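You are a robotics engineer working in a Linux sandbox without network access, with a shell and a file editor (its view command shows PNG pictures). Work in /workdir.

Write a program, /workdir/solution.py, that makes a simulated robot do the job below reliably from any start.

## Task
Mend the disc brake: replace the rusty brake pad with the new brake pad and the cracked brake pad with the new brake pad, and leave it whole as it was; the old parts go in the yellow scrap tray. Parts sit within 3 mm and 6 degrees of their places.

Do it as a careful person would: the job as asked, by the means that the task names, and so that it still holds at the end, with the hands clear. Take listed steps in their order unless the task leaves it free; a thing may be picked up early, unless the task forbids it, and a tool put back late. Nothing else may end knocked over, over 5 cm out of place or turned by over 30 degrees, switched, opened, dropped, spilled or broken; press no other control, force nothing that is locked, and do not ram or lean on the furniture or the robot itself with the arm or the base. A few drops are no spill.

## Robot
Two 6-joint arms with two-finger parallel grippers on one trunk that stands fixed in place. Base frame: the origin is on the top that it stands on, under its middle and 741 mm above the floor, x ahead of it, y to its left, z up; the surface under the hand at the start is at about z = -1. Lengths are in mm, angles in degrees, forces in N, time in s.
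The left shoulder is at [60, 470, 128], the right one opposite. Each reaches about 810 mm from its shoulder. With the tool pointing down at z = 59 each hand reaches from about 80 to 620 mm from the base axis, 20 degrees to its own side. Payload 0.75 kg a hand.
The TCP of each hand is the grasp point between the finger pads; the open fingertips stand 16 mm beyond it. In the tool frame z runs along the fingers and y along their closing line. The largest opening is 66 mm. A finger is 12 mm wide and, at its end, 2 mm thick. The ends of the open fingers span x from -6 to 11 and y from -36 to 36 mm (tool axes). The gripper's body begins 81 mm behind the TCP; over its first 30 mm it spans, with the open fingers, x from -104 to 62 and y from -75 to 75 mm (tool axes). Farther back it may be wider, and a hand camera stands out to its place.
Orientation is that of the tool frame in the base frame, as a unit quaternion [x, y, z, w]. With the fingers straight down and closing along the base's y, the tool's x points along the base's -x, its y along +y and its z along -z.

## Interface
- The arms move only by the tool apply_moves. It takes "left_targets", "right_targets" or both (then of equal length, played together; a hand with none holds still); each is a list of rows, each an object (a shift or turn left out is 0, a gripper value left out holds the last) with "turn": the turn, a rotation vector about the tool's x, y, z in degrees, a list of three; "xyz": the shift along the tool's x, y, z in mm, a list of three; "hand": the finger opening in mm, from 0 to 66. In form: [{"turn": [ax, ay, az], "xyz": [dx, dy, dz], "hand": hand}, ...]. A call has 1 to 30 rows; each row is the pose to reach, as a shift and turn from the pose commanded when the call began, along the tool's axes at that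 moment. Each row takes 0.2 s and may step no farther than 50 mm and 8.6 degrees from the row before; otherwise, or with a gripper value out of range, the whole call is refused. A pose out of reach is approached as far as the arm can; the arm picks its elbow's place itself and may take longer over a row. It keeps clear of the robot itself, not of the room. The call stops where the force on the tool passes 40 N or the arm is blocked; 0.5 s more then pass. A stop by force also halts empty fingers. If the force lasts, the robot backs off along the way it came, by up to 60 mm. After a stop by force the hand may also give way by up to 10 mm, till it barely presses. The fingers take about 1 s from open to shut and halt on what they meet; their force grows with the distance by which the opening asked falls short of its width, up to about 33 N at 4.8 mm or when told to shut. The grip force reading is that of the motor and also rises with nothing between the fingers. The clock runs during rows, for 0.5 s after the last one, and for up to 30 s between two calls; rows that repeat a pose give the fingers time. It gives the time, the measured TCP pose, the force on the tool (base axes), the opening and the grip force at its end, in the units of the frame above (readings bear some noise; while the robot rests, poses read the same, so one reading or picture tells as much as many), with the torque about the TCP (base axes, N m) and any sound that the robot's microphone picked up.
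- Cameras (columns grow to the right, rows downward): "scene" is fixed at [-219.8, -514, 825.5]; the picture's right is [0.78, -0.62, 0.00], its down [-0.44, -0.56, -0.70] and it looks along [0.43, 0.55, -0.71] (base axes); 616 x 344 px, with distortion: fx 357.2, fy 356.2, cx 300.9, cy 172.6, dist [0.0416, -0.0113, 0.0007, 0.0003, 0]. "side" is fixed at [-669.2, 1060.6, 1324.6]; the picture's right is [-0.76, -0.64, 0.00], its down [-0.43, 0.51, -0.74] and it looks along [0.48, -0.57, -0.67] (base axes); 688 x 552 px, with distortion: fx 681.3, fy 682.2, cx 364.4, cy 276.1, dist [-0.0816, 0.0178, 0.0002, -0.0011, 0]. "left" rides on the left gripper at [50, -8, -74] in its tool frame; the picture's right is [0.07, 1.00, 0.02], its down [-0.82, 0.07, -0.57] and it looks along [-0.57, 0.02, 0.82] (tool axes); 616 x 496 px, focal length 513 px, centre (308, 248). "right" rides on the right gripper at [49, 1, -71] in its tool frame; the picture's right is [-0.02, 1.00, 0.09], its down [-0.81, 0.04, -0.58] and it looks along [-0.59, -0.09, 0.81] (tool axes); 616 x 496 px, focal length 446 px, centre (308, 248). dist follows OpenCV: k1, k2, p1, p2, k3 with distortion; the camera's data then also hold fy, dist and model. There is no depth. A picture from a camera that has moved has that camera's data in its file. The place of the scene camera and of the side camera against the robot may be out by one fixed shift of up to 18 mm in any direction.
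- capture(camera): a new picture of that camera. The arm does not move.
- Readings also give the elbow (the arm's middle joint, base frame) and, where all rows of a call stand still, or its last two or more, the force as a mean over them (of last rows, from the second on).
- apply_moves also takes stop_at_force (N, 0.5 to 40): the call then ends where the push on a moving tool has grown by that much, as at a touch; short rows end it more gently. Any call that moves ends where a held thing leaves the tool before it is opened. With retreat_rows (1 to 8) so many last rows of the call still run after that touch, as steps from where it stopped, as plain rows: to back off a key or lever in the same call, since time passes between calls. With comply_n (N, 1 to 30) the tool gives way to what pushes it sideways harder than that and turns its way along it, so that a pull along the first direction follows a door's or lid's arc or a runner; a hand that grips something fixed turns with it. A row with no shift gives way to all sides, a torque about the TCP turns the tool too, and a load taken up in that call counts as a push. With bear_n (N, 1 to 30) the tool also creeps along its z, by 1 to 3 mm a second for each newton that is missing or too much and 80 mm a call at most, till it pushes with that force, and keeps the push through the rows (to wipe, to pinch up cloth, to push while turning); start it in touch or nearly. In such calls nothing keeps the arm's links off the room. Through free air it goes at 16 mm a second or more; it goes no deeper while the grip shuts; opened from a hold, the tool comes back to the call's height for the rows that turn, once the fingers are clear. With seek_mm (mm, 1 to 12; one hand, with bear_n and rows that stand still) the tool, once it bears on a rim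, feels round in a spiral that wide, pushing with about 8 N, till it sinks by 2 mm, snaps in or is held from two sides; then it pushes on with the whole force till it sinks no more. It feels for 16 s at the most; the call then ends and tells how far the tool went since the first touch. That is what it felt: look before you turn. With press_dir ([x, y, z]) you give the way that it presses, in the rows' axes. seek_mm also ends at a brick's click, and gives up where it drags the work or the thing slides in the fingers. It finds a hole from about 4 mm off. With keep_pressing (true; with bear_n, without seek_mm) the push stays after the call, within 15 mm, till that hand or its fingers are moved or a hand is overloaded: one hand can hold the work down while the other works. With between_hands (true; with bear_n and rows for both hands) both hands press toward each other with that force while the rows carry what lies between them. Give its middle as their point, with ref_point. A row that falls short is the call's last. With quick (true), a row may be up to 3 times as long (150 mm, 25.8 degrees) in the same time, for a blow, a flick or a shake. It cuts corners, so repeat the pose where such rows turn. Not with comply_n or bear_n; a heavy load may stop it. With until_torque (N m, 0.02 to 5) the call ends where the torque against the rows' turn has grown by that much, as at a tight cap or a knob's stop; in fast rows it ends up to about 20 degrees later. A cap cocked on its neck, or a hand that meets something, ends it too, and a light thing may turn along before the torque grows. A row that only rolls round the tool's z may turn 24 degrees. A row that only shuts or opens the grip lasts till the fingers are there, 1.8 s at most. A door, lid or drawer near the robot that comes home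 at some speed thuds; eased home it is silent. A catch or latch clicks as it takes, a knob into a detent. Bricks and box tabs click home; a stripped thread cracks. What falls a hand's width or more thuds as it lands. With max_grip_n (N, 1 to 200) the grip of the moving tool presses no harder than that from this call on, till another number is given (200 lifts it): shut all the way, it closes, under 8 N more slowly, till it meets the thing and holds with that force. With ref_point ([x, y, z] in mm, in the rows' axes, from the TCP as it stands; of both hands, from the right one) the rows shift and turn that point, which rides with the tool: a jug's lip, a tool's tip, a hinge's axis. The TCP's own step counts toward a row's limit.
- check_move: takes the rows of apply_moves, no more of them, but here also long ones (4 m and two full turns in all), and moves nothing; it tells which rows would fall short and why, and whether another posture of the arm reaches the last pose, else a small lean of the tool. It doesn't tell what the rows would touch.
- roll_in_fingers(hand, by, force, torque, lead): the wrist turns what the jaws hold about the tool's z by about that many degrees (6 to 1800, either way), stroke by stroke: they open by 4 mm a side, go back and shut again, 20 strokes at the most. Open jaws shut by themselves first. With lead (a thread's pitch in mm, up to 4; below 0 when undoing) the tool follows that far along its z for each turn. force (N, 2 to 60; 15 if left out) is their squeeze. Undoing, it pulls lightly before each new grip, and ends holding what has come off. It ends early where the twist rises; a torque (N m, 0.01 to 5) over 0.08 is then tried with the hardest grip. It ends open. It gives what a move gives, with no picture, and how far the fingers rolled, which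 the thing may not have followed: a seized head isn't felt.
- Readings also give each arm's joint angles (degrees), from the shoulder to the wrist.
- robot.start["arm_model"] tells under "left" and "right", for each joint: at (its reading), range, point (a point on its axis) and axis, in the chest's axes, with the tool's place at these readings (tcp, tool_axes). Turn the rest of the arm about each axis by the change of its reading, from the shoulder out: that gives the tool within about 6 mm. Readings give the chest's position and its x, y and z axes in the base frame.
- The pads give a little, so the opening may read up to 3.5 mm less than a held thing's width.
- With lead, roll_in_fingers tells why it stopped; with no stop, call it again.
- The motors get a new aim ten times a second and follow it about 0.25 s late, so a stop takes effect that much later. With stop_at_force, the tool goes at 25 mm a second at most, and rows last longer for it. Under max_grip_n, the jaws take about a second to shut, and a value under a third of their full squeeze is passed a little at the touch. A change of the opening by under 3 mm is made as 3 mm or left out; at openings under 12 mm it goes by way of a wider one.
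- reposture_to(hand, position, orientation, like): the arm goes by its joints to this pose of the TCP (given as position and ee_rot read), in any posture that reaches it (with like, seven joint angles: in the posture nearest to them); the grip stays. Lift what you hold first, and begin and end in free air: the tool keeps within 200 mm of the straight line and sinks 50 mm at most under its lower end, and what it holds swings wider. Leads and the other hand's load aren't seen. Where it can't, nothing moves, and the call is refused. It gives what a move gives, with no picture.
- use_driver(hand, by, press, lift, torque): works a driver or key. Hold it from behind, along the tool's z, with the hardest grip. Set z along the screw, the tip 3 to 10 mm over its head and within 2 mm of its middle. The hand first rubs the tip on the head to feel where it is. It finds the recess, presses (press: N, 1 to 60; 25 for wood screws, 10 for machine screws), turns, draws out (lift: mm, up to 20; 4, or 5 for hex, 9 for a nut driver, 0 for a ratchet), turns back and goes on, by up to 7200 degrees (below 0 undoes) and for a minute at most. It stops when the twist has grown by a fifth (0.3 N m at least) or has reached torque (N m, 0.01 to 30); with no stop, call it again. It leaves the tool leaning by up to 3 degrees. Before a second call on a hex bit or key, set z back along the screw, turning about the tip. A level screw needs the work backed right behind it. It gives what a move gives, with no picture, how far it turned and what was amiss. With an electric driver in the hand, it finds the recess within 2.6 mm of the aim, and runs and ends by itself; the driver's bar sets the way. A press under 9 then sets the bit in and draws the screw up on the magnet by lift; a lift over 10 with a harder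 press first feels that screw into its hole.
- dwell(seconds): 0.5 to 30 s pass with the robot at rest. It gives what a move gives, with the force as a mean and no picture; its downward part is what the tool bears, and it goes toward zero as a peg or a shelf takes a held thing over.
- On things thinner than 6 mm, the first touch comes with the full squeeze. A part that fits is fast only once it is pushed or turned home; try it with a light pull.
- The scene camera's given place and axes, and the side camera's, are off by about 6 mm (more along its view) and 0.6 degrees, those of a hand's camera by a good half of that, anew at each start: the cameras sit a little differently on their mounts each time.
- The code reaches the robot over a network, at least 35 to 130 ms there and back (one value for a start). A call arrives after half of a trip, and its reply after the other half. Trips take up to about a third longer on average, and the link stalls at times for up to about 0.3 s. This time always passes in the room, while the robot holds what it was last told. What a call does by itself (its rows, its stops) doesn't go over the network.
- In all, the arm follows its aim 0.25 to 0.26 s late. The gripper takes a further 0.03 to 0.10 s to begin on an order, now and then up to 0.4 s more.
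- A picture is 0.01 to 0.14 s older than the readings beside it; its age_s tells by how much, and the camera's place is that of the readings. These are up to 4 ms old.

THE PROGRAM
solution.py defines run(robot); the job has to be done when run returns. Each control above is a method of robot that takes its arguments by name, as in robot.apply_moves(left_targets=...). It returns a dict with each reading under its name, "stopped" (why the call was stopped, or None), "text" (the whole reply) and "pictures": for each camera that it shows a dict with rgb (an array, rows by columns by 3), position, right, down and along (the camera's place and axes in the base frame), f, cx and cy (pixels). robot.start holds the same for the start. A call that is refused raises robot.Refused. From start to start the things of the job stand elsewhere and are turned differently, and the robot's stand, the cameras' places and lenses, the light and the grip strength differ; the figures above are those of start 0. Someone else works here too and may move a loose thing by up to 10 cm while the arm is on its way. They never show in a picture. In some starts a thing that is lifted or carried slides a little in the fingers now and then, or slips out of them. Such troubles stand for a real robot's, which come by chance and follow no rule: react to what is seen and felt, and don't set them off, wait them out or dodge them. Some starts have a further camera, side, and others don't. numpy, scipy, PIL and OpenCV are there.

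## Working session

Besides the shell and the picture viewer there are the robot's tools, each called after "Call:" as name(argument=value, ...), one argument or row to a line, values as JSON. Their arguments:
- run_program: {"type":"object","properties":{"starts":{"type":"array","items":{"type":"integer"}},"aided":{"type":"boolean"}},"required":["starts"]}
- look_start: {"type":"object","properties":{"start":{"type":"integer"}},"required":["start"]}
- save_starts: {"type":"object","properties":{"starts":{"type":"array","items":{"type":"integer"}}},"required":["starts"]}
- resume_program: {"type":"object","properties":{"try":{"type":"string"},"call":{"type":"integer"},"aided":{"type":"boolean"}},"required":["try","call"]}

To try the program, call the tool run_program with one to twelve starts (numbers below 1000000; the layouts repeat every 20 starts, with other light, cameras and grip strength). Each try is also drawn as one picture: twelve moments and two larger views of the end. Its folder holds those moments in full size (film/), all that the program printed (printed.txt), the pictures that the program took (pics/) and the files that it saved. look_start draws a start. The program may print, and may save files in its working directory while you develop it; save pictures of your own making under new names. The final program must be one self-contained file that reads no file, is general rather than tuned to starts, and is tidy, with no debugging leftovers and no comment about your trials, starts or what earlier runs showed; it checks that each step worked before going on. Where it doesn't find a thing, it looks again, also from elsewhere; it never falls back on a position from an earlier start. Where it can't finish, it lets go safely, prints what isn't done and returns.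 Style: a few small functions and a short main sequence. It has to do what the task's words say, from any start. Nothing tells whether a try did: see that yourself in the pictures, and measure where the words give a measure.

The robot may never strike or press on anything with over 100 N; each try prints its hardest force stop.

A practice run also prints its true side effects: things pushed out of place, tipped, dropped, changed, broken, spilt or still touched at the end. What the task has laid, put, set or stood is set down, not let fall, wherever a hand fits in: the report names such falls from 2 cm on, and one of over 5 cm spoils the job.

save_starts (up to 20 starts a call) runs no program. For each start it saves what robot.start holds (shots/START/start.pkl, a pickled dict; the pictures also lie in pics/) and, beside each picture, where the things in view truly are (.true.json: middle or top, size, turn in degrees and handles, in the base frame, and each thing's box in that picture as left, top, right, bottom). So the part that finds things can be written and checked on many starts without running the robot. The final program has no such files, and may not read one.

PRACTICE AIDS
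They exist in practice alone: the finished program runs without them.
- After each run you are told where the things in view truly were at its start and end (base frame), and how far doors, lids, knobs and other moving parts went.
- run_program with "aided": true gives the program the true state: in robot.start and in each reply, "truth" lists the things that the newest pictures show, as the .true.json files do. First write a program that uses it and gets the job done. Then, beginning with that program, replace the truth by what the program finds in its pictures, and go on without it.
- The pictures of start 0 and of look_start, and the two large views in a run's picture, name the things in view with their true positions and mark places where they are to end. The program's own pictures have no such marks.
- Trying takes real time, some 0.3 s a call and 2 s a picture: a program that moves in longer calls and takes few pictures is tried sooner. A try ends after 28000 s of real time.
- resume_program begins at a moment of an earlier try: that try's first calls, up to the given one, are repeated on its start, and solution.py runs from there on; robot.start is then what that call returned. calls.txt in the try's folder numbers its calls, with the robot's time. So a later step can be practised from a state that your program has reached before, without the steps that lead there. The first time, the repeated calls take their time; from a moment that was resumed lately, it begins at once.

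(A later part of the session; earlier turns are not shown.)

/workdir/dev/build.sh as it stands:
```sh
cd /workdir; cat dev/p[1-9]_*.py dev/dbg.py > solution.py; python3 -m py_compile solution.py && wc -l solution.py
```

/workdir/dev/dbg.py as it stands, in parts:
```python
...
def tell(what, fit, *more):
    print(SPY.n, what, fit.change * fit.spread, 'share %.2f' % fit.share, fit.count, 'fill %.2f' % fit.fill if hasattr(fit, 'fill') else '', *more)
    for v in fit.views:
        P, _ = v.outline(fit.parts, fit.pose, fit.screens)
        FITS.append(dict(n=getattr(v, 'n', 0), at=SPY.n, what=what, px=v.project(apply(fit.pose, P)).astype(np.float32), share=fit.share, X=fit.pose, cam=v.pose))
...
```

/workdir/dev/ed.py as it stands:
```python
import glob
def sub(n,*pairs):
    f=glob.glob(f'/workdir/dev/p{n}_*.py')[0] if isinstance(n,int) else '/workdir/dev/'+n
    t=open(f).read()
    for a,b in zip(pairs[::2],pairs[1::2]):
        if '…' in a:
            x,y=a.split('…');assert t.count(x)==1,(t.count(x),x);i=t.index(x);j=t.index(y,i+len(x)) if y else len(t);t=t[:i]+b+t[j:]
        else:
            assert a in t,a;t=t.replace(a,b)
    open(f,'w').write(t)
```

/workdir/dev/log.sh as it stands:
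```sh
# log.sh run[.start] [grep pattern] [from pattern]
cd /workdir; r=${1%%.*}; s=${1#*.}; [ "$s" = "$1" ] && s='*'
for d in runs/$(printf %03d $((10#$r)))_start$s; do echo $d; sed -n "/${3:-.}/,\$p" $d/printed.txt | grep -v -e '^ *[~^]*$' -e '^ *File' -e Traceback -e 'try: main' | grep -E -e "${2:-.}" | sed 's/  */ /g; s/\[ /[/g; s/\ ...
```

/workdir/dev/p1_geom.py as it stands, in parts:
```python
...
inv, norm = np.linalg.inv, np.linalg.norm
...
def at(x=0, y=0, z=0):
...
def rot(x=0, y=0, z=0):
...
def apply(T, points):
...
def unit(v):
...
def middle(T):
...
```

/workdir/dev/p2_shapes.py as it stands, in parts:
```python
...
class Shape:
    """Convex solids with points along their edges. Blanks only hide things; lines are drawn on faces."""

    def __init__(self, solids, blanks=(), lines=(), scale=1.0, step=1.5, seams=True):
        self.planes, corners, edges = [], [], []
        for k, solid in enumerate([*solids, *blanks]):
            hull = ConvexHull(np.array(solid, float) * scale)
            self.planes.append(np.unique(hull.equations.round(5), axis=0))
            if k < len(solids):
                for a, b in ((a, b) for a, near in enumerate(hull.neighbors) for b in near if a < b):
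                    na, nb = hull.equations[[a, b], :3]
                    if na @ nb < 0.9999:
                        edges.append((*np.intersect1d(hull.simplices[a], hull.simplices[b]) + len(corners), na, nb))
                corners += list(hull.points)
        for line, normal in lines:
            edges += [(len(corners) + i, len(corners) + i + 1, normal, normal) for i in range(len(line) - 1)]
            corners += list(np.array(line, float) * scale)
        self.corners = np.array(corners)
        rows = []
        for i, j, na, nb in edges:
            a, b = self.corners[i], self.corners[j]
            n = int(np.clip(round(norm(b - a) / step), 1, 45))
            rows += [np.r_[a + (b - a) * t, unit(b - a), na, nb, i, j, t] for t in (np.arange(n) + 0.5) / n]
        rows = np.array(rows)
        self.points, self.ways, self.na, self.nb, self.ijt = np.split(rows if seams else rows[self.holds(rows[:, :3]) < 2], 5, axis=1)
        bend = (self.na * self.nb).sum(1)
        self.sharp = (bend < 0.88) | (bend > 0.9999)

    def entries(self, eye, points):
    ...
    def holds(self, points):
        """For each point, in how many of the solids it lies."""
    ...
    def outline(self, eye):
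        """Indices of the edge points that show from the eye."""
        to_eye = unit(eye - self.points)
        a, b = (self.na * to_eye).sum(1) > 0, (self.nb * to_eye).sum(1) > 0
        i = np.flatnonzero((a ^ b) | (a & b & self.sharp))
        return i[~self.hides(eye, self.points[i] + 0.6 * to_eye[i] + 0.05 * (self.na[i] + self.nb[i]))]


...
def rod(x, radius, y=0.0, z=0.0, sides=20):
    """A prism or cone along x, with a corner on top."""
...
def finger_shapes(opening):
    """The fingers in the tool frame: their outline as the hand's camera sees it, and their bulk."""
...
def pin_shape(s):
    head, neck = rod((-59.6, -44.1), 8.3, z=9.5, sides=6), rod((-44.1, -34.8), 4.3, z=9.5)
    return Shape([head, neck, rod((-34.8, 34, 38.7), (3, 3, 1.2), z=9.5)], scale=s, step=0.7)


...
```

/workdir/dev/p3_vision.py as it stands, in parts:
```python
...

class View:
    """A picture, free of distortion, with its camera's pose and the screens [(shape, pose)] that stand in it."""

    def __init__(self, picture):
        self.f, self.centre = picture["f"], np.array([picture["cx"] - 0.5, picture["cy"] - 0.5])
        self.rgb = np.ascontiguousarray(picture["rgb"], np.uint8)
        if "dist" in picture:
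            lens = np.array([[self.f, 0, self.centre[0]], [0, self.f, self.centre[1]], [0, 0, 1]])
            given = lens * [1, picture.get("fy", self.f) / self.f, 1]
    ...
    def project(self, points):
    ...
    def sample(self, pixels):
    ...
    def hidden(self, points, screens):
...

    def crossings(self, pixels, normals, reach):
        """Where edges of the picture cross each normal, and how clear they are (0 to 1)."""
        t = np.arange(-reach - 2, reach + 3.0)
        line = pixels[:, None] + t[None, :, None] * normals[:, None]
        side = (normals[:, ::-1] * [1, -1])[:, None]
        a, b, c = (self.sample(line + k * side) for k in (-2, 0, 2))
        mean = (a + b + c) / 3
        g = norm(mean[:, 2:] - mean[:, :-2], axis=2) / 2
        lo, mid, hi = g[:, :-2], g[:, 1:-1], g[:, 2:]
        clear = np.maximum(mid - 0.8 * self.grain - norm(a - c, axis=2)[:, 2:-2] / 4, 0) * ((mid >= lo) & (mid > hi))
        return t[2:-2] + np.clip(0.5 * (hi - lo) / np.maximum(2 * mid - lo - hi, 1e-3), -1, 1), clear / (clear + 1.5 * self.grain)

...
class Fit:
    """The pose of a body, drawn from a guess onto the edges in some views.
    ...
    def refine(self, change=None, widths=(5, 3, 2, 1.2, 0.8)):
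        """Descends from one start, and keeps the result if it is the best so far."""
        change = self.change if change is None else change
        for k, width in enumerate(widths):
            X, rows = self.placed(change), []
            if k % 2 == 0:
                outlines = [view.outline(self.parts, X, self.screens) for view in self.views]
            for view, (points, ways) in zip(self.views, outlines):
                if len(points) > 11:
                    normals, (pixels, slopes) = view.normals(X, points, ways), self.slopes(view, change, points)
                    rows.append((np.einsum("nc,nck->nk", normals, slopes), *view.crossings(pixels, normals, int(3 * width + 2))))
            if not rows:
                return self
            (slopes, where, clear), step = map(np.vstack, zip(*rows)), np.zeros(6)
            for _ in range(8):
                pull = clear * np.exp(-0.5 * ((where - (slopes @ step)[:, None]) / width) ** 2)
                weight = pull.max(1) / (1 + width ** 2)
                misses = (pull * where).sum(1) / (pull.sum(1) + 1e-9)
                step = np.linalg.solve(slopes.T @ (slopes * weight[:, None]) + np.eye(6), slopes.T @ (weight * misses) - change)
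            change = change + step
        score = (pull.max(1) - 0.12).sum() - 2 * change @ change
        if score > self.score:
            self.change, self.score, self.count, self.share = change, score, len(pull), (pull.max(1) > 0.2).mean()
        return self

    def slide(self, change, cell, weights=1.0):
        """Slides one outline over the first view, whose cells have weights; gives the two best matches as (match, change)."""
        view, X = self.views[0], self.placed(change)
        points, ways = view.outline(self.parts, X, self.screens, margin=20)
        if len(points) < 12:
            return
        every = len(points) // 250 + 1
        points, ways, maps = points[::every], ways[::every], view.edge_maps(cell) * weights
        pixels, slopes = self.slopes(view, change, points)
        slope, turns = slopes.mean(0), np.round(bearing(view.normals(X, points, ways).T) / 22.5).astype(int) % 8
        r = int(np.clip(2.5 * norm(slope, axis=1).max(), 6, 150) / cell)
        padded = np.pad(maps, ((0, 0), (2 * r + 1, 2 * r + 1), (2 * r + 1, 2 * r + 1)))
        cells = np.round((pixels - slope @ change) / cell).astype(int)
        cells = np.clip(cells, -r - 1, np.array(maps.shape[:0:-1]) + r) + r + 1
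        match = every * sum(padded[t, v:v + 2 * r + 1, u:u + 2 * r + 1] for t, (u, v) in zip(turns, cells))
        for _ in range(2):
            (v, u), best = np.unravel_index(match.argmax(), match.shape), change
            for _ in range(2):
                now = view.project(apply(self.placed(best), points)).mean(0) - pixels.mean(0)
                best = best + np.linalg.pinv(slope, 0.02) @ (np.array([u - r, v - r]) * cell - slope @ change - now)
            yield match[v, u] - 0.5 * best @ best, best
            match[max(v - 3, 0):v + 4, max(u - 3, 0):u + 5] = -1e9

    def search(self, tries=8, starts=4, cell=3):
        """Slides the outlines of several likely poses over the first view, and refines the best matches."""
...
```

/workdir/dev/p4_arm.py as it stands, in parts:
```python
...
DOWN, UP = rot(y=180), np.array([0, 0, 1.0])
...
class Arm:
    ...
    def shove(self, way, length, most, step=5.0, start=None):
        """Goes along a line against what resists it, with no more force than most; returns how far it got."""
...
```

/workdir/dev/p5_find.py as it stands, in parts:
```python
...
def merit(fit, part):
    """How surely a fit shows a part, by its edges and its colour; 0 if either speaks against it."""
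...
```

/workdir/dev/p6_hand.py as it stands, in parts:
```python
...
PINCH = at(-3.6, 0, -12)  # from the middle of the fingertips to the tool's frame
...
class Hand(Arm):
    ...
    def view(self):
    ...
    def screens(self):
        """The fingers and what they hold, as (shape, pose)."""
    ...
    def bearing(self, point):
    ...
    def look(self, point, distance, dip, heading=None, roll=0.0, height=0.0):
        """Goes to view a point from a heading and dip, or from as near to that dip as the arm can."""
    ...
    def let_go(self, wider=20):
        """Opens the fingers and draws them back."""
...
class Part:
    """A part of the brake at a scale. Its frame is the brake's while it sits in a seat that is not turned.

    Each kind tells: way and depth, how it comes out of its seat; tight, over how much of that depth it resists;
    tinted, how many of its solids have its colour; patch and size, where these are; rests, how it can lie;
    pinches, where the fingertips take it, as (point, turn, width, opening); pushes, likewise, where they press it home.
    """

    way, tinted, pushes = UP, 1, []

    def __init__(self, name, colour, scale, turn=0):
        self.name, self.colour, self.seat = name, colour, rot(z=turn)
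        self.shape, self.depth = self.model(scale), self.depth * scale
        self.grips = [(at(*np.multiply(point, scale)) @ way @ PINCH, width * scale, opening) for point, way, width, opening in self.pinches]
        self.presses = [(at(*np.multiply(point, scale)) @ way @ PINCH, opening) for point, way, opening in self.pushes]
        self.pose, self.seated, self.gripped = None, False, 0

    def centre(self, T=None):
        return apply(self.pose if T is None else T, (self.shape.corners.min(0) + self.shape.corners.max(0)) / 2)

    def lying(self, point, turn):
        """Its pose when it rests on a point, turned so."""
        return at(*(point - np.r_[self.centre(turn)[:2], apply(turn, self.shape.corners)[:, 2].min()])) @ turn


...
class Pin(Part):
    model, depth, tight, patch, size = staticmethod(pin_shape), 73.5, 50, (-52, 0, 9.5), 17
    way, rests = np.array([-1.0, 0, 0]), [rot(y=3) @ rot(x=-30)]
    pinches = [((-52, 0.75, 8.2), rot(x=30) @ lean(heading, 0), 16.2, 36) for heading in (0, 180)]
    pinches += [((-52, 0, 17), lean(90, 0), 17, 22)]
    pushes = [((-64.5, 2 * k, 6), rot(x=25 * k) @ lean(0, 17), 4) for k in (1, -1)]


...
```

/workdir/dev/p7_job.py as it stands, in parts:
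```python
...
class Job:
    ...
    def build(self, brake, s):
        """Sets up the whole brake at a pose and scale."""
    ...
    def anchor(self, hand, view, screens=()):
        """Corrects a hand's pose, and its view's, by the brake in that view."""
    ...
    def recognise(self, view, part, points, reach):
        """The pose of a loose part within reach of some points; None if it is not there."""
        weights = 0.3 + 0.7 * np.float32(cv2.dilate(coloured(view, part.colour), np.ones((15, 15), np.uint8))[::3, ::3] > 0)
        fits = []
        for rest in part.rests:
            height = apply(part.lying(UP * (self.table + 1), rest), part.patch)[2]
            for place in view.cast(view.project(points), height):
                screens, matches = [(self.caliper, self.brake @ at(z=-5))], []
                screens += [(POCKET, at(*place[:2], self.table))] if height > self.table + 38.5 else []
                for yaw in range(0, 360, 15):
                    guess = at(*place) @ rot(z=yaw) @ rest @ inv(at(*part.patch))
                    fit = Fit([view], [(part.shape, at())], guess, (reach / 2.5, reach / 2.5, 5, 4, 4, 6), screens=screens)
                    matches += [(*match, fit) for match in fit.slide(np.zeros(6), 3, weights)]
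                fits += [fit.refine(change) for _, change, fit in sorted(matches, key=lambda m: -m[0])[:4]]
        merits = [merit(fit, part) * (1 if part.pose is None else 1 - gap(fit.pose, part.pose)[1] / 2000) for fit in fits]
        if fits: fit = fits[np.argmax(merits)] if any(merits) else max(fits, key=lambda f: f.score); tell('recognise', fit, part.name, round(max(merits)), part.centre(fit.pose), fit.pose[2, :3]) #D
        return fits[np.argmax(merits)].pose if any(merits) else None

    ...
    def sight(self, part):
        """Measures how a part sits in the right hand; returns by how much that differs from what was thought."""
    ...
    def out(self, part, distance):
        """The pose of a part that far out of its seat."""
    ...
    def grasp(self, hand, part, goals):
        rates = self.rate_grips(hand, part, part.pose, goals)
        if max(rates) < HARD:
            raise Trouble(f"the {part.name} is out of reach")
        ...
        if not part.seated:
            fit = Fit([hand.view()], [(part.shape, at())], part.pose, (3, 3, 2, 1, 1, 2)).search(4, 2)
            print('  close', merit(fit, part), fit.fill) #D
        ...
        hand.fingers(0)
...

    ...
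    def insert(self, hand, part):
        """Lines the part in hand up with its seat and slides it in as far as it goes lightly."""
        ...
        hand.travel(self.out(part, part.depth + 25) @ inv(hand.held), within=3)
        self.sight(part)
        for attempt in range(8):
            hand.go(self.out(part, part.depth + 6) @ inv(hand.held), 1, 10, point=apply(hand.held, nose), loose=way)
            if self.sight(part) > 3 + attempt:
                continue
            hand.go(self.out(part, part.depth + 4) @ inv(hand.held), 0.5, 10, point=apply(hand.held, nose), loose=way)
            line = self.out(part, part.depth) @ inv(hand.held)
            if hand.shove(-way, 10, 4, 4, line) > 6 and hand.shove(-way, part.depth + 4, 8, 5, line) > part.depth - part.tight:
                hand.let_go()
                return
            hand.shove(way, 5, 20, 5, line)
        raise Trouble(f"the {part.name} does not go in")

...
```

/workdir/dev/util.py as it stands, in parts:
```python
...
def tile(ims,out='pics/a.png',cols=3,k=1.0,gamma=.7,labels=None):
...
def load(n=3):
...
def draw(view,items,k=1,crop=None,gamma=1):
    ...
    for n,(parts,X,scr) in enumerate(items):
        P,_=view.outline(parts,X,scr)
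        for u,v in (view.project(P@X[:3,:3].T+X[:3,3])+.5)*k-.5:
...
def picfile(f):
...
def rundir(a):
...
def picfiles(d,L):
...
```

View /workdir/pics/a.png

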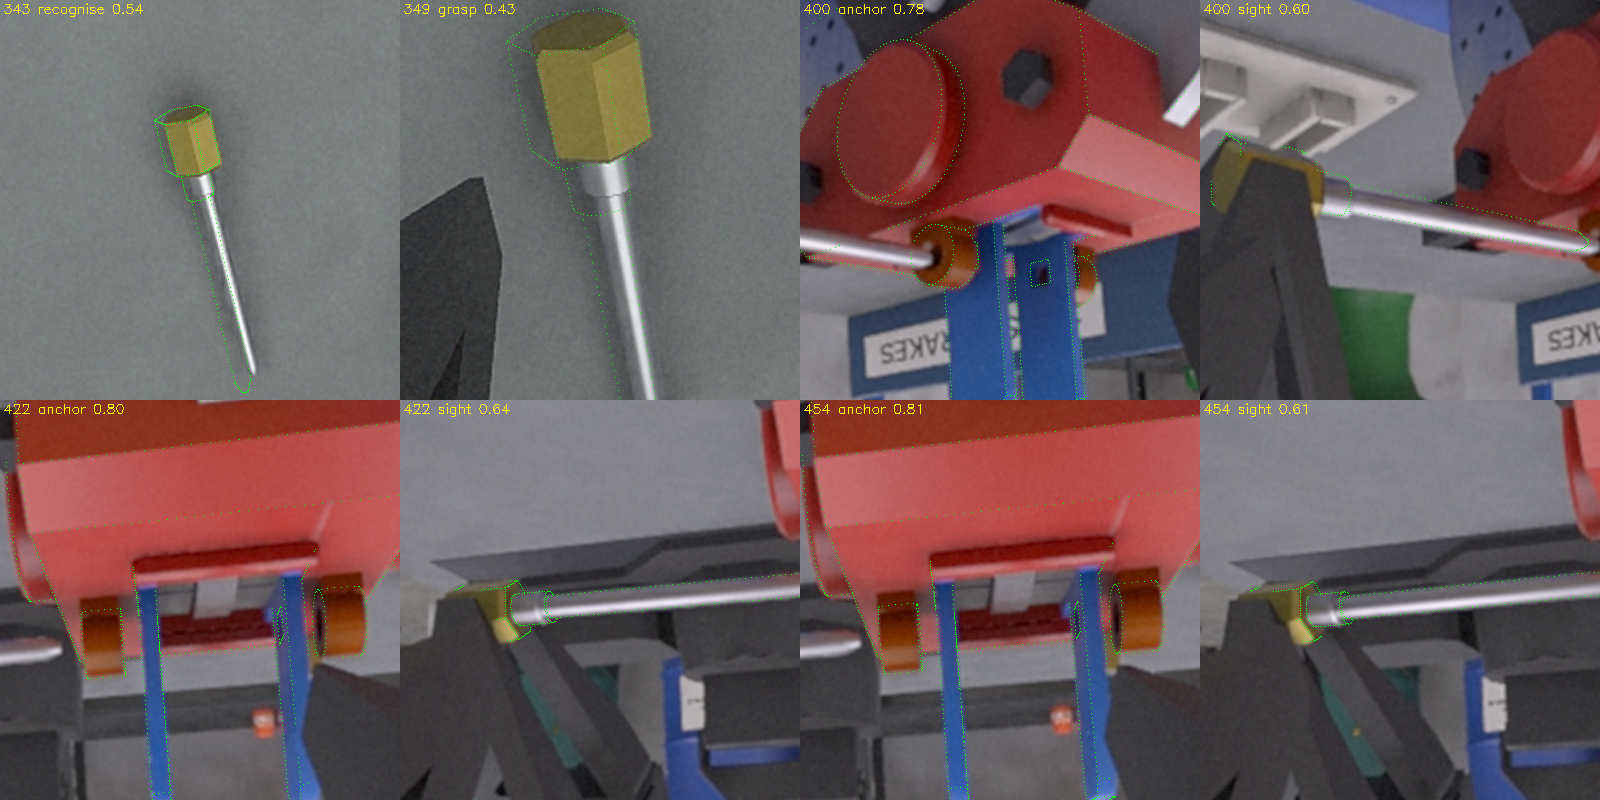

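```bash
cd /workdir; mkdir -p old/v4; cp dev/p*.py old/v4/; cd dev; cat > /tmp/e.py <<'E'
from ed import sub
sub(2,'''    """Convex solids with points along their edges. Blanks only hide things; lines are drawn on faces."""
''','''    """Convex solids with points along their edges. Blanks only hide things.

    Lines are (points, normal) drawn on faces; one with a null normal is the gleam along a polished rod.
    """
''',
'rows += [np.r_[a + (b - a) * t, unit(b - a), na, nb, i, j, t] for','rows += [np.r_[a + (b - a) * t, unit(b - a), na, nb] for',
'''self.points, self.ways, self.na, self.nb, self.ijt = np.split(rows if seams else rows[self.holds(rows[:, :3]) < 2], 5, axis=1)''',
'''self.points, self.ways, self.na, self.nb = np.split(rows if seams else rows[self.holds(rows[:, :3]) < 2], 4, axis=1)''',
'''        self.sharp = (bend < 0.88) | (bend > 0.9999)
''','''        self.sharp, self.gleams = (bend < 0.88) | (bend > 0.9999), ~self.na.any(1)
''',
'(a ^ b) | (a & b & self.sharp))','(a ^ b) | (a & b & self.sharp) | self.gleams)',
'''    return Shape([head, neck, rod((-34.8, 34, 38.7), (3, 3, 1.2), z=9.5)], scale=s, step=0.7)''',
'''    shaft = [(x, 0, 9.5) for x in np.linspace(-34, 38.7, 5)], (0, 0, 0)
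    return Shape([head, neck], lines=[shaft], scale=s, step=0.5)''')
sub(3,'''        """The visible edge points of parts…    def normals''','''        """The visible edge points of parts [(shape, pose)] of a body at X, in its frame, their directions, and which gleam."""
        found, eye = [], middle(self.pose)
        for k, (shape, T) in enumerate(parts):
            i = shape.outline(apply(inv(X @ T), eye))
            points = apply(X @ T, shape.points[i]) + np.outer(shape.gleams[i], (0, 0, GLEAM))
            pixels = self.project(points)
            keep = (pixels > -margin).all(1) & (pixels < self.size - 1 + margin).all(1)
            others = [(s, X @ U) for n, (s, U) in enumerate(parts) if n != k]
            keep[keep] = ~self.hidden((points + 0.6 * unit(eye - points))[keep], [*others, *screens, *self.screens])
            found.append((apply(inv(X), points[keep]), shape.ways[i[keep]] @ T[:3, :3].T, shape.gleams[i[keep]]))
        return [np.concatenate(column) for column in zip(*found)]

''',
'''    def crossings(self, pixels, normals, reach):
        """Where edges of the picture cross each normal, and how clear they are (0 to 1)."""''',
'''    def crossings(self, pixels, normals, reach, flanks):
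        """Where edges, or bright ridges with flanks so far off, cross each normal, and how clear they are (0 to 1)."""''',
'''        lo, mid, hi = g[:, :-2]''','''        if flanks.any():
            beside = np.maximum(*(self.sample(line + k * (flanks[:, None] * normals)[:, None]).min(2) for k in (-1, 1)))
            g[flanks > 0] = (mean.min(2) - beside)[flanks > 0, 1:-1] / 2
        lo, mid, hi = g[:, :-2]''',
'''            for view, (points, ways) in zip''','''            for view, (points, ways, gleams) in zip''',
'''                    rows.append((np.einsum("nc,nck->nk", normals, slopes), *view.crossings(pixels, normals, int(3 * width + 2))))''',
'''                    flanks = gleams * (0.5 + GLEAM * view.f / norm(apply(X, points) - middle(view.pose), axis=1))
                    rows.append((np.einsum("nc,nck->nk", normals, slopes), *view.crossings(pixels, normals, int(3 * width + 2), flanks)))''',
'points, ways = view.outline(self.parts, X, self.screens, margin=20)','points, ways, _ = view.outline(self.parts, X, self.screens, margin=20)',
'''class View:''','''GLEAM = 1.5  # the gleam on the pin's shaft lies this far over its axis, and is twice as wide


class View:''')
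sub('dbg.py','P, _ = v.outline','P, *_ = v.outline')
sub('util.py','P,_=view.outline','P,*_=view.outline')
E
python3 /tmp/e.py 2>&1 || PYTHONPATH=. python3 /tmp/e.py; cd ..; cat > dev/t10.py <<'E'
import sys,time;sys.path.insert(0,'dev')
from util import *
d=rundir('17.7');L,F=pickle.load(open(d+'/log.pkl','rb'))
for e in L:
    if e['n'] in (343,400):
        for t in e['r']['truth'] if isinstance(e['r']['truth'],list) else e['r']['truth'].items(): 
            if 'pin' in str(t)[:60] or 'brake' in str(t)[:30]: print(e['n'],t)
print([(f['n'],f['what']) for f in F if 340<f['n']<512])
E
python3 dev/t10.py
```

```text
Traceback (most recent call last):
  File "/tmp/e.py", line 1, in <module>
    from ed import sub
ModuleNotFoundError: No module named 'ed'
343 {'name': 'new brake pad', 'centre': [207.0, -25.0, 142.0], 'size': [54.0, 14.0, 95.0], 'yaw': -93.0, 'tilt': 0, 'foot_top_z': [95.0, 190.0]}
343 {'name': 'new brake pad', 'centre': [232.0, -27.0, 142.0], 'size': [54.0, 14.0, 95.0], 'yaw': 87.0, 'tilt': 0, 'foot_top_z': [95.0, 190.0]}
343 {'name': 'pad pin', 'centre': [366.0, -512.0, 5.0], 'size': [14.0, 16.0, 98.0], 'yaw': -91.0, 'tilt': 86, 'foot_top_z': [-6.0, 17.0]}
343 {'name': 'rusty brake pad', 'centre': [239.0, 278.0, 10.0], 'size': [54.0, 14.0, 95.0], 'yaw': -171.0, 'tilt': 90, 'foot_top_z': [3.0, 17.0]}
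343 {'name': 'cracked brake pad', 'centre': [173.0, 270.0, 10.0], 'size': [54.0, 14.0, 95.0], 'yaw': 8.0, 'tilt': 90, 'foot_top_z': [3.0, 17.0]}
400 {'name': 'new brake pad', 'centre': [207.0, -25.0, 142.0], 'size': [54.0, 14.0, 95.0], 'yaw': -93.0, 'tilt': 0, 'foot_top_z': [95.0, 190.0]}
400 {'name': 'new brake pad', 'centre': [232.0, -27.0, 142.0], 'size': [54.0, 14.0, 95.0], 'yaw': 87.0, 'tilt': 0, 'foot_top_z': [95.0, 190.0]}
400 {'name': 'pad pin', 'centre': [130.0, -19.0, 147.0], 'size': [14.0, 16.0, 98.0], 'yaw': -91.0, 'tilt': 91, 'foot_top_z': [138.0, 156.0]}
400 {'name': 'rusty brake pad', 'centre': [239.0, 278.0, 10.0], 'size': [54.0, 14.0, 95.0], 'yaw': -171.0, 'tilt': 90, 'foot_top_z': [3.0, 17.0]}
400 {'name': 'cracked brake pad', 'centre': [173.0, 270.0, 10.0], 'size': [54.0, 14.0, 95.0], 'yaw': 8.0, 'tilt': 90, 'foot_top_z': [3.0, 17.0]}
[(341, 'anchor'), (341, 'inspect'), (343, 'recognise'), (349, 'grasp'), (362, 'anchor'), (365, 'anchor'), (362, 'inspect'), (365, 'inspect'), (367, 'recognise'), (370, 'grasp'), (380, 'anchor'), (383, 'anchor'), (380, 'sight'), (383, 'sight'), (389, 'anchor'), (392, 'anchor'), (389, 'sight'), (392, 'sight'), (397, 'anchor'), (400, 'anchor'), (397, 'sight'), (400, 'sight'), (419, 'anchor'), (422, 'anchor'), (419, 'sight'), (422, 'sight'), (443, 'anchor'), (446, 'anchor'), (443, 'sight'), (446, 'sight'), (451, 'anchor'), (454, 'anchor'), (451, 'sight'), (454, 'sight'), (500, 'anchor'), (503, 'anchor'), (500, 'inspect'), (503, 'inspect'), (508, 'anchor'), (511, 'anchor'), (508, 'inspect'), (511, 'inspect')]
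```

```bash
cd /workdir; cat > dev/t10.py <<'E'
import sys,time;sys.path.insert(0,'dev')
from util import *
globals().update(load(7))
def tell(*a): print(a[0],'%.2f'%a[1].share,a[1].count,a[2:])
ims=[];lab=[]
for r,s,table,ns in (('17.7',.988,1.4,(343,367,349,370)),):
    d=rundir(r);L,F=pickle.load(open(d+'/log.pkl','rb'));P=picfiles(d,L)
    J=Job.__new__(Job);J.build(at(215,-20,135.8),s)
    for n in ns:
        f=[f for f in F if f['n']==n][0];v=View(picfile(P[n]));v.pose=f['cam']
        if f['what']=='recognise': X=J.recognise(v,J.pin,apply(f['X'],[J.pin.patch]),40)
        else:
            fit=Fit([v],[(J.pin.shape,at())],f['X'],(3,3,2,1,1,2)).search(4,2);X=fit.pose;tell('close',fit,J.pin.centre(X))
        c=v.project(J.pin.centre(X));c=np.clip(c,100,(516,396))
        ims.append(draw(v,[([(J.pin.shape,at())],X,[])],1.89,(c[0]-100,c[1]-100,c[0]+100,c[1]+100)));lab.append(n)
    B=at(215,-19.8,135.8)@rot(z=-1.4)
    for a,b in ((397,400),(419,422),(451,454)):
        vs=[]
        for n in (a,b):
            f=[f for f in F if f['n']==n and f['what']=='sight'][0];v=View(picfile(P[n]));v.pose=f['cam'];vs.append(v)
        H=f['X']@J.pin.grips[0][0];scr=[(finger_shapes(14.7)[1],H)]
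        fit=Fit(vs,[(J.pin.shape,at())],f['X'],(3,2,3,1.5,4,1.5),H@inv(PINCH),scr).search(12,6)
        tell('sight',fit,apply(inv(B)@fit.pose,(38.7*s,0,9.5*s)),apply(inv(B)@f['X'],(38.7*s,0,9.5*s)),merit(fit,J.pin))
        for v in vs:
            c=v.project(J.pin.centre(fit.pose));c=np.clip(c,130,(486,366))
            ims.append(draw(v,[([(J.pin.shape,at())],fit.pose,scr)],1.45,(c[0]-130,c[1]-130,c[0]+130,c[1]+130)));lab.append(a)
tile(ims,cols=4,labels=lab,gamma=1)
E
python3 dev/t10.py
```

```text
Traceback (most recent call last):
  File "/workdir/dev/t10.py", line 11, in <module>
    if f['what']=='recognise': X=J.recognise(v,J.pin,apply(f['X'],[J.pin.patch]),40)
                                 ~~~~~~~~~~~^^^^^^^^^^^^^^^^^^^^^^^^^^^^^^^^^^^^^^^^
  File "/workdir/dev/p7_job.py", line 125, in recognise
    if fits: fit = fits[np.argmax(merits)] if any(merits) else max(fits, key=lambda f: f.score); tell('recognise', fit, part.name, round(max(merits)), part.centre(fit.pose), fit.pose[2, :3]) #D
                                                                                                 ^^^^
NameError: name 'tell' is not defined
```

View /workdir/pics/a.png

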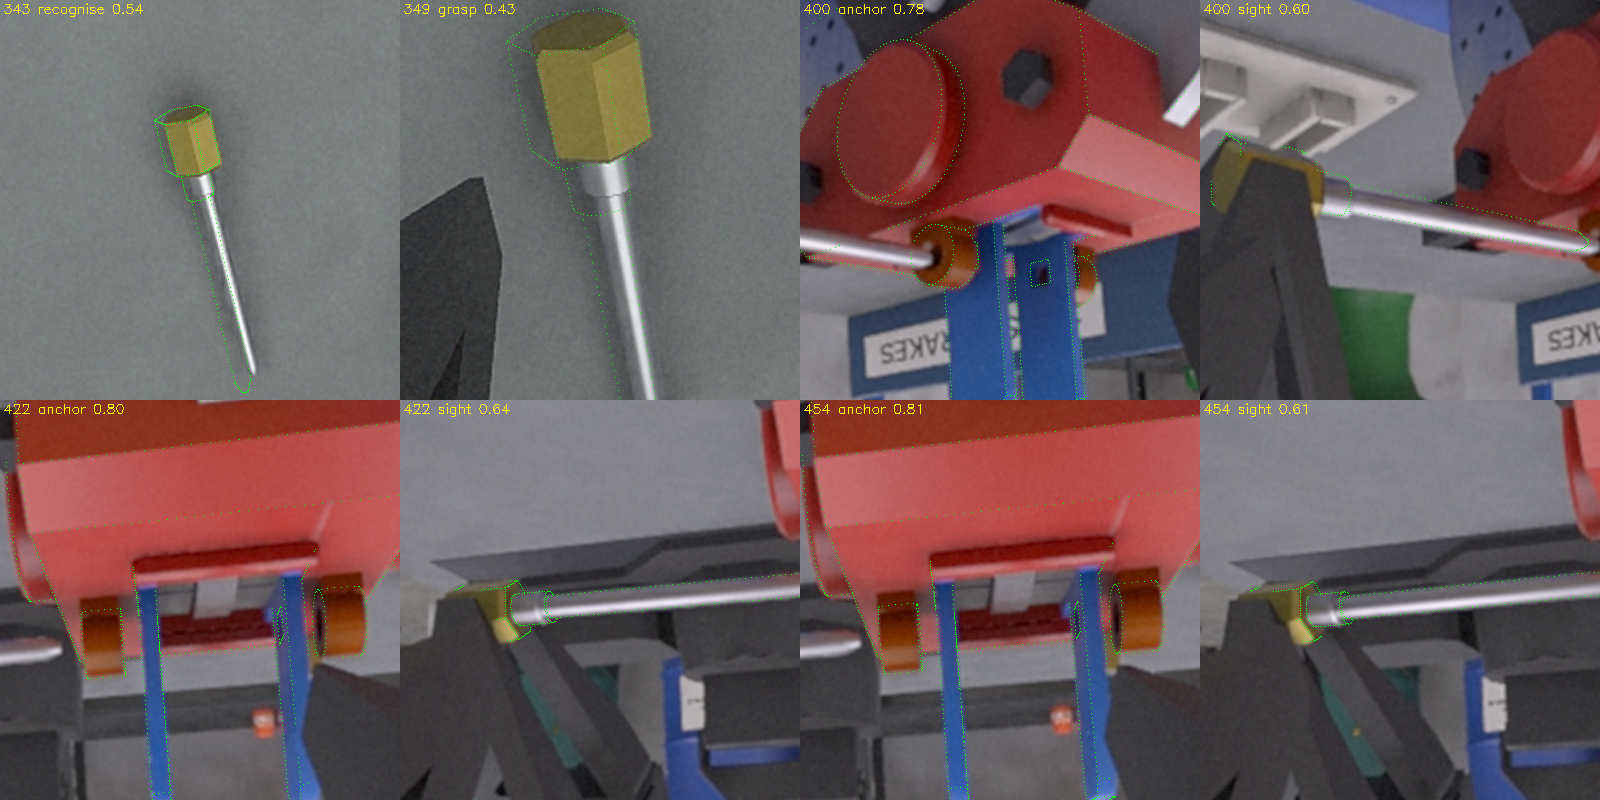

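```bash
cd /workdir; cd dev; python3 -c "
from ed import sub
sub('util.py','    g={}\n','    g={\"tell\":lambda *a: print(a[0],\"%.2f\"%a[1].share,a[1].count,*a[2:])}\n')"; cd ..; sed -i '/^def tell/d' dev/t10.py; python3 dev/t10.py
```

```text
recognise 0.77 470 pad pin 93 [ 372.   -502.84   12.34] [ 0.01 -0.07  1.  ]
recognise 0.76 469 pad pin 147 [ 372.41 -499.12   12.16] [ 0.04 -0.5   0.86]
close 0.43 463 [ 368.87 -505.3    21.53]
close 0.70 460 [ 373.14 -500.13   11.34]
sight 0.67 774 [-40.43  -4.81   9.61] [-39.89  -0.11  10.76] 114.45334908350581
sight 0.74 783 [-39.86  -5.27   7.96] [-40.45  -1.2    9.02] 155.4242775486146
sight 0.62 758 [-43.54   0.67   9.45] [-40.8    1.78   9.52] 110.18013187959474
```

View /workdir/pics/a.png

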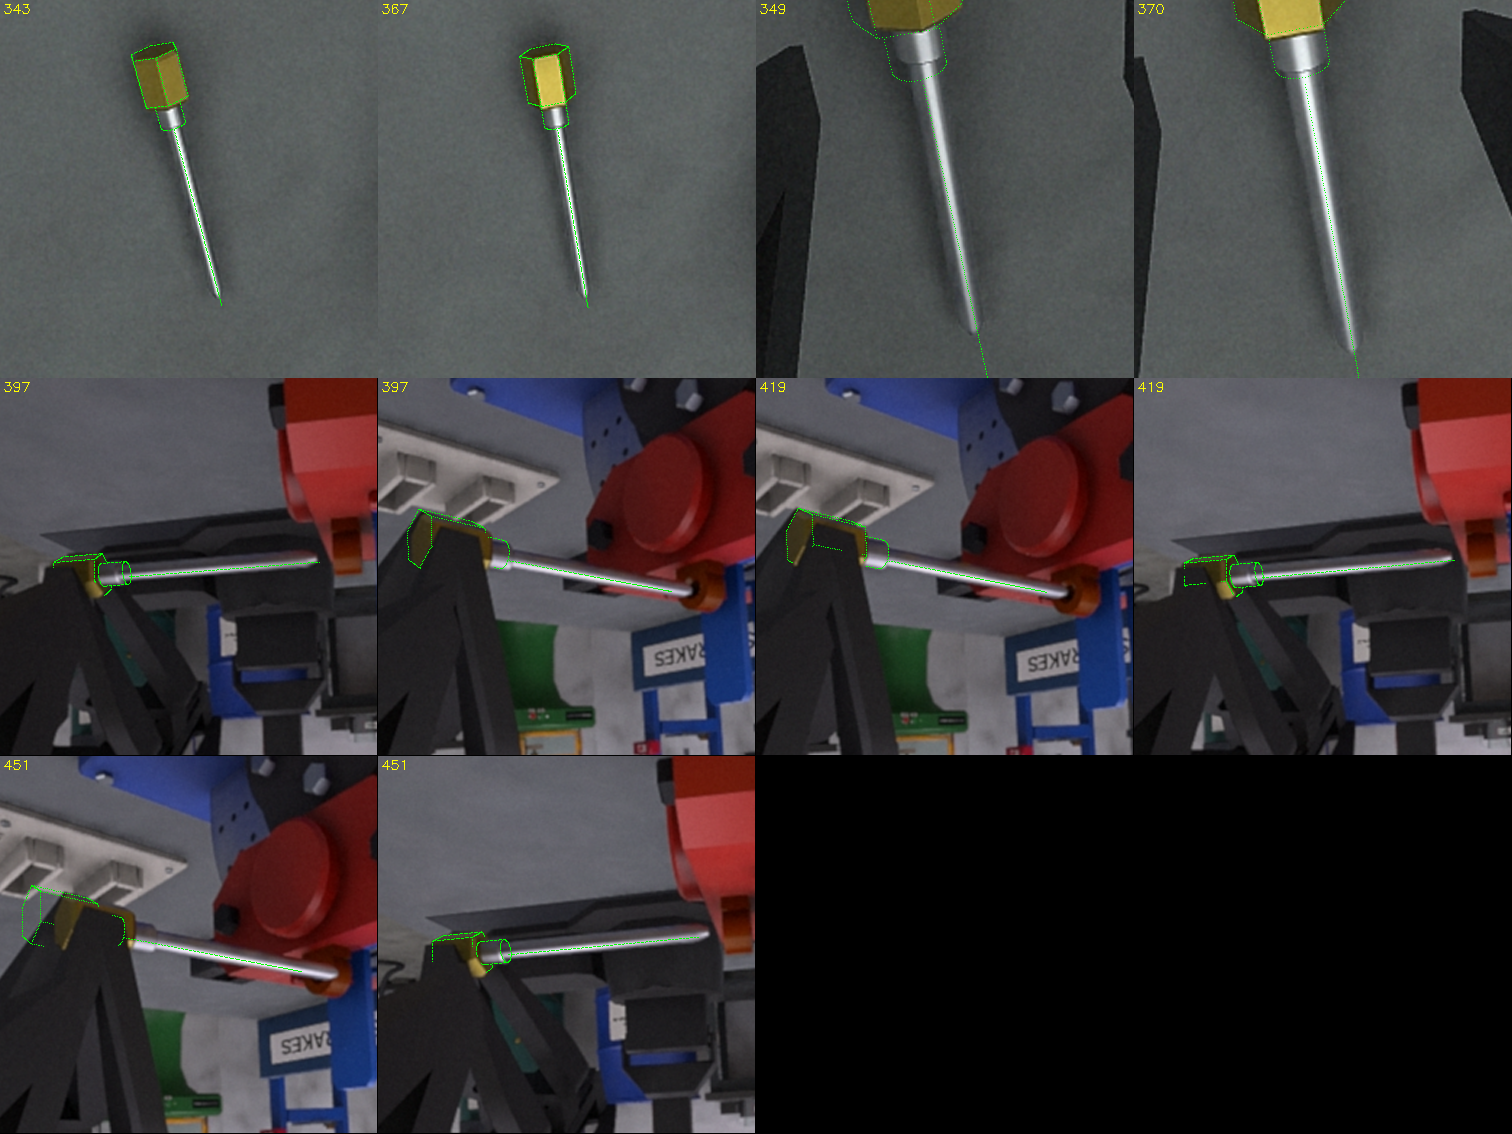

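```bash
cd /workdir/dev; cat > /tmp/e.py <<'E'
from ed import sub
sub(2,'rod((-59.6, -44.1), 8.3, z=9.5, sides=6)','rod((-59.6, -44.1), 7.8, z=9.5)')
sub(6,'''    pinches, where the fingertips take it, as (point, turn, width, opening); pushes, likewise, where they press it home.
''','''    pinches, where the fingertips take it, as (point, turn, width, opening); pushes, likewise, where they press it home;
    mouth and angles, where its way in is watched, and from which headings and dips.
''',
'''    way, tinted, pushes = UP, 1, []
''','''    way, tinted, pushes = UP, 1, []
    mouth, angles = (0, 0, 25), [(-100, 18), (-48, 18)]
''',
'''    way, rests = np.array([-1.0, 0, 0]), [rot(y=3) @ rot(x=-30)]
''','''    way, rests = np.array([-1.0, 0, 0]), [rot(y=3) @ rot(x=-30)]
    mouth, angles = (-65, 0, 35), [(-100, 15), (-100, 62)]
''')
sub(7,'''        eye, yaw, mouth = self.left…    def sight''','''        eye, yaw, mouth = self.left, bearing(self.brake[:, 0]), apply(self.brake, part.mouth)
        return [self.anchor(eye, eye.look(mouth, 230, dip, yaw + heading), self.right.screens()) for heading, dip in part.angles]

''',
'''                hand.let_go()
                return
            hand.shove(way, 5, 20, 5, line)''','''                self.sight(part)
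                off = middle(inv(self.out(part, 0)) @ hand.pose @ hand.held @ at(*nose)) - nose
                if norm(np.cross(off, part.way)) < 5:
                    hand.let_go()
                    return
            hand.shove(way, 5, 20, 5, line)''')
E
PYTHONPATH=. python3 /tmp/e.py; cd ..; python3 dev/t10.py; bash dev/build.sh
```

```text
recognise 0.70 414 pad pin 104 [ 374.33 -503.12    3.48] [ 0.01 -0.49  0.87]
recognise 0.76 413 pad pin 118 [ 371.07 -499.12   17.25] [ 0.04 -0.55  0.84]
close 0.60 401 [ 371.74 -504.29   14.14]
close 0.60 402 [ 370.9  -499.89   16.43]
sight 0.69 712 [-39.91  -4.07   9.81] [-39.89  -0.11  10.76] 110.93314874860013
sight 0.71 716 [-39.73  -4.77   8.01] [-40.45  -1.2    9.02] 131.20910649459762
sight 0.60 708 [-40.94   0.27   9.21] [-40.8    1.78   9.52] 99.72540914116135
1104 solution.py
```

```bash
cd /workdir; for r in 12 14 15 16 17; do bash dev/log.sh $r | grep -E -o -e '^runs.*' -e '2\.0/[0-9.]+ 2\.0/[0-9.]+ $' -e '^grasp [a-z ]+' -e 'grasp \[[^]]*\]' -e 'recognise \[[^]]*\]'| tr '\n' ' ' | sed 's/runs/\nruns/g' | cut -c1-900; done
```

```text
runs/012_start19 grasp pad cover room  2.0/16.1 2.0/16.2  grasp pad pin room  2.0/15.5 2.0/15.5  grasp rusty pad room  grasp cracked pad room  recognise [-5.1 -3 3.6 0.1 -0.3 -0.3] grasp new rear pad room  recognise [-4.8 -3.4 3.5 0.1 -0.3 -0.3] grasp new front pad room  recognise [1.5 -7 -6.5 -0.9 3.6 -10.4] grasp pad pin room  recognise [14.8 2.7 -2.4 0 -0.3 -4.6] grasp pad cover room  
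runs/012_start7 grasp pad cover room  2.0/13.8 2.0/13.8  grasp pad pin room  2.0/13.3 2.0/13.4  grasp rusty pad room  grasp cracked pad room  2.0/7.5 2.0/7.6  recognise [-4.4 -3.7 3.7 0 -0.3 -1.5] grasp new rear pad room  recognise [-3.2 -3.5 3.3 0.1 -0.3 -1.5] grasp new front pad room  recognise [-0.6 2.8 -4.6 -1.5 3 4.3] grasp pad pin room  

runs/014_start2 grasp pad cover room  2.0/14.7 2.0/14.8  grasp pad pin room  
runs/014_start3 grasp pad cover room  2.0/17.7 2.0/18.0  grasp pad pin room  
runs/014_start4 grasp pad cover room  2.0/17.2 2.0/17.1  grasp pad pin room  
runs/014_start7 grasp pad cover room  2.0/13.1 2.0/13.1  grasp pad pin room  

runs/015_start4 grasp pad cover off  2.0/14.7 2.0/14.6  grasp pad pin off  2.0/16.6 2.0/16.7  grasp rusty pad off  2.0/18.3 2.0/17.7  recognise [-12.6 4.1 6.3 -5.3 3.9 5.4] recognise [15.8 12.1 3.5 6.3 5.9 -0.1] recognise [-7.6 5.2 3.1 1.2 0.6 4.1] recognise [-2.9 -14.2 5.8 6.3 -7.8 5] recognise [10.5 -26.2 1.8 0.8 0.9 -0.4] recognise [-0.1 -36.6 1.9 -3.6 2.8 3] recognise [40.3 -50.7 0.7 -1.4 1.5 6.4] recognise [-28.8 29 3.2 -4.7 3.3 -10.1] recognise [35 15 -0.2 0.9 5.6 -10.4] recognise [30.6 -19 1.3 -1.7 -2 5.4] grasp cracked pad off  2.0/19.1 2.0/21.8  
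runs/015_start7 grasp pad cover off  2.0/12.0 2.0/12.1  grasp pad pin off  2.0/12.6 2.0/12.5  grasp rusty pad off  

runs/016_start4 grasp pad cover  2.0/14.5 2.0/14.6  grasp pad pin  2.0/15.3 2.0/15.3  grasp rusty pad  2.0/18.0 2.0/18.1  recognise [8.5 4.2 1.6 -0.1 0.7 4.8] grasp cracked pad  2.0/17.8 2.0/18.0  recognise [-1.6 1.9 5.3 3.2 -0.1 4.6] recognise [-4.9 -4.5 1.8 -0.1 0.1 -5.3] grasp [-1.8 -1.3 2.6 0.1 0.1 0.8] grasp new rear pad  
runs/016_start7 grasp pad cover  2.0/10.3 2.0/10.3  grasp pad pin  2.0/12.0 2.0/12.2  grasp rusty pad  2.0/16.8 2.0/17.3  recognise [0.2 -0.8 1.3 1 -3.5 -5.8] grasp cracked pad  2.0/18.8 2.0/19.1  recognise [-0.7 3 -6.8 4.2 -2.2 9.3] recognise [-4.9 -3.3 3.9 -0 -0.4 -1.4] grasp [-1.7 -0.4 2.1 -0 0.1 -0.1] grasp new rear pad  recognise [-40.9 -62.5 2.4 6.1 -2.5 -1.5] recognise [-11 8.4 6.9 -4.8 -0.2 -1.4] recognise [-3.2 1.8 0 -2.2 -2.1 -1.3] recognise [-12.5 39.7 8.8 13.4 6.8 -0.1] recognise [-1 -6.5 -3.3 11.2 2.7 3.3] 

runs/017_start4 grasp pad cover  2.0/14.8 2.0/14.9  grasp pad pin  2.0/16.7 2.0/17.0  grasp rusty pad  2.0/19.5 2.0/19.8  recognise [7.8 4.1 3 0.8 0.7 4.2] grasp cracked pad  2.0/17.7 2.0/17.7  recognise [-0.4 1.3 2.2 0.7 -0.2 3.6] recognise [-5 -4.5 1.9 -0 0 -5.3] grasp [-1.6 -3.2 0.9 0.4 -0 0.2] grasp new rear pad  recognise [1.2 -4.1 2.3 0.1 0.1 2.3] grasp [0.6 1 0.8 -0 -0.2 0] grasp new front pad  recognise [0.4 -2.6 -4.9 -0.5 1.2 -3.4] grasp [0.8 1.1 -2 -0 1.6 0.5] grasp pad pin  recognise [-0.9 -0.9 -4.5 -0.6 0.2 -0.7] grasp [5.5 1.6 4.1 -0 -0.5 -0.2] recognise [41.9 29.3 6.4 1.8 2.5 13.8] recognise [-30.3 37.3 -5.6 -0.4 0.1 3.4] grasp [-0.1 -0.2 1.2 0 0.1 0.1] grasp pad cover  
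runs/017_start7 grasp pad cover  2.0/10.1 2.0/10.6  grasp pad pin  2.0/13.0 2.0/13.0  grasp rusty pad  2.0/18.9 2.0/19.1  recognise [0.4 -0.9 1.2 0.8 -2.9 -4.9] grasp cracked pad  2.0/18.8 2.0/19.0  recognise [0 -0.9 3 -4.7 -0.2 -6.5] recognise [-4.8 -3.3 3.5 0 -0.4 -1.4] grasp [-0.9 -0.6 2 0 -0.1 -0.1] grasp new rear pad  recognise [-2.7 -2.7 8.9 -3.5 -3.8 -1.5] grasp [2 -2 3.5 0.2 2 0.6] grasp new front pad  recognise [-4.9 -2.4 13.2 6.5 -2.8 -2.1] grasp [-1.1 -1.4 0.9 1 -0.4 1] grasp pad pin  recognise [-0.7 5.3 3.8 -1.3 -4.2 7.8] grasp [0.5 -0.8 -0.5 0.1 -0.9 0.3] grasp pad pin  recognise [55.4 27.7 5.3 -4.7 -1.7 1] recognise [22.4 50.1 6 -2.2 -6 8.7] recognise [1.3 27.2 1.8 -0.7 -0.3 6.1] recognise [-25.4 -4.4 0.5 1.5 6.1 9.1] recognise [16.9 6.5 -0.1 1.9 2.9 -7.7] recognise [-29.5 0.4 -4 -7.8 3.4 -5.2] recognise [-20.2 25.1 -2.6 7.4 0.4 3.2] recognise [21.3 -27.7 -2.4 -1.4 -0 0.9] 
```

```bash
cd /workdir/dev; cat > /tmp/e.py <<'E'
from ed import sub
sub(6,'(-52, 0.75, 8.2)','(-52, 1.5, 6.9)')
sub(7,'(reach / 2.5, reach / 2.5, 5, 4, 4, 6)','(reach / 2.5, reach / 2.5, 2, 3, 3, 6)','(3, 3, 2, 1, 1, 2)).search','(3, 3, 0.3, 1, 1, 2)).search')
sub('t10.py','(3,3,2,1,1,2)','(3,3,.3,1,1,2)',"f['X'],(3,3,","XX[n],(3,3,","[J.pin.patch]),40)","[J.pin.patch]),40);XX[{343:349,367:370}[n]]=X","ims=[];","ims=[];XX={};")
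E
PYTHONPATH=. python3 /tmp/e.py; cd ..; python3 dev/t10.py; bash dev/build.sh
```

```text
recognise 0.73 409 pad pin 106 [ 372.85 -502.89    9.47] [ 0.02 -0.51  0.86]
recognise 0.76 413 pad pin 115 [ 372.1  -499.13   13.25] [ 0.04 -0.54  0.84]
close 0.73 407 [ 373.24 -504.01    9.38]
close 0.55 407 [ 371.9  -499.96   13.36]
sight 0.70 677 [-39.9   -3.4   10.02] [-39.89  -0.11  10.76] 120.80191342278985
sight 0.72 693 [-39.73  -4.8    7.97] [-40.45  -1.2    9.02] 134.33101929707823
sight 0.61 672 [-42.68  -2.47   8.4 ] [-40.8    1.78   9.52] 85.92484754816965
1104 solution.py
```

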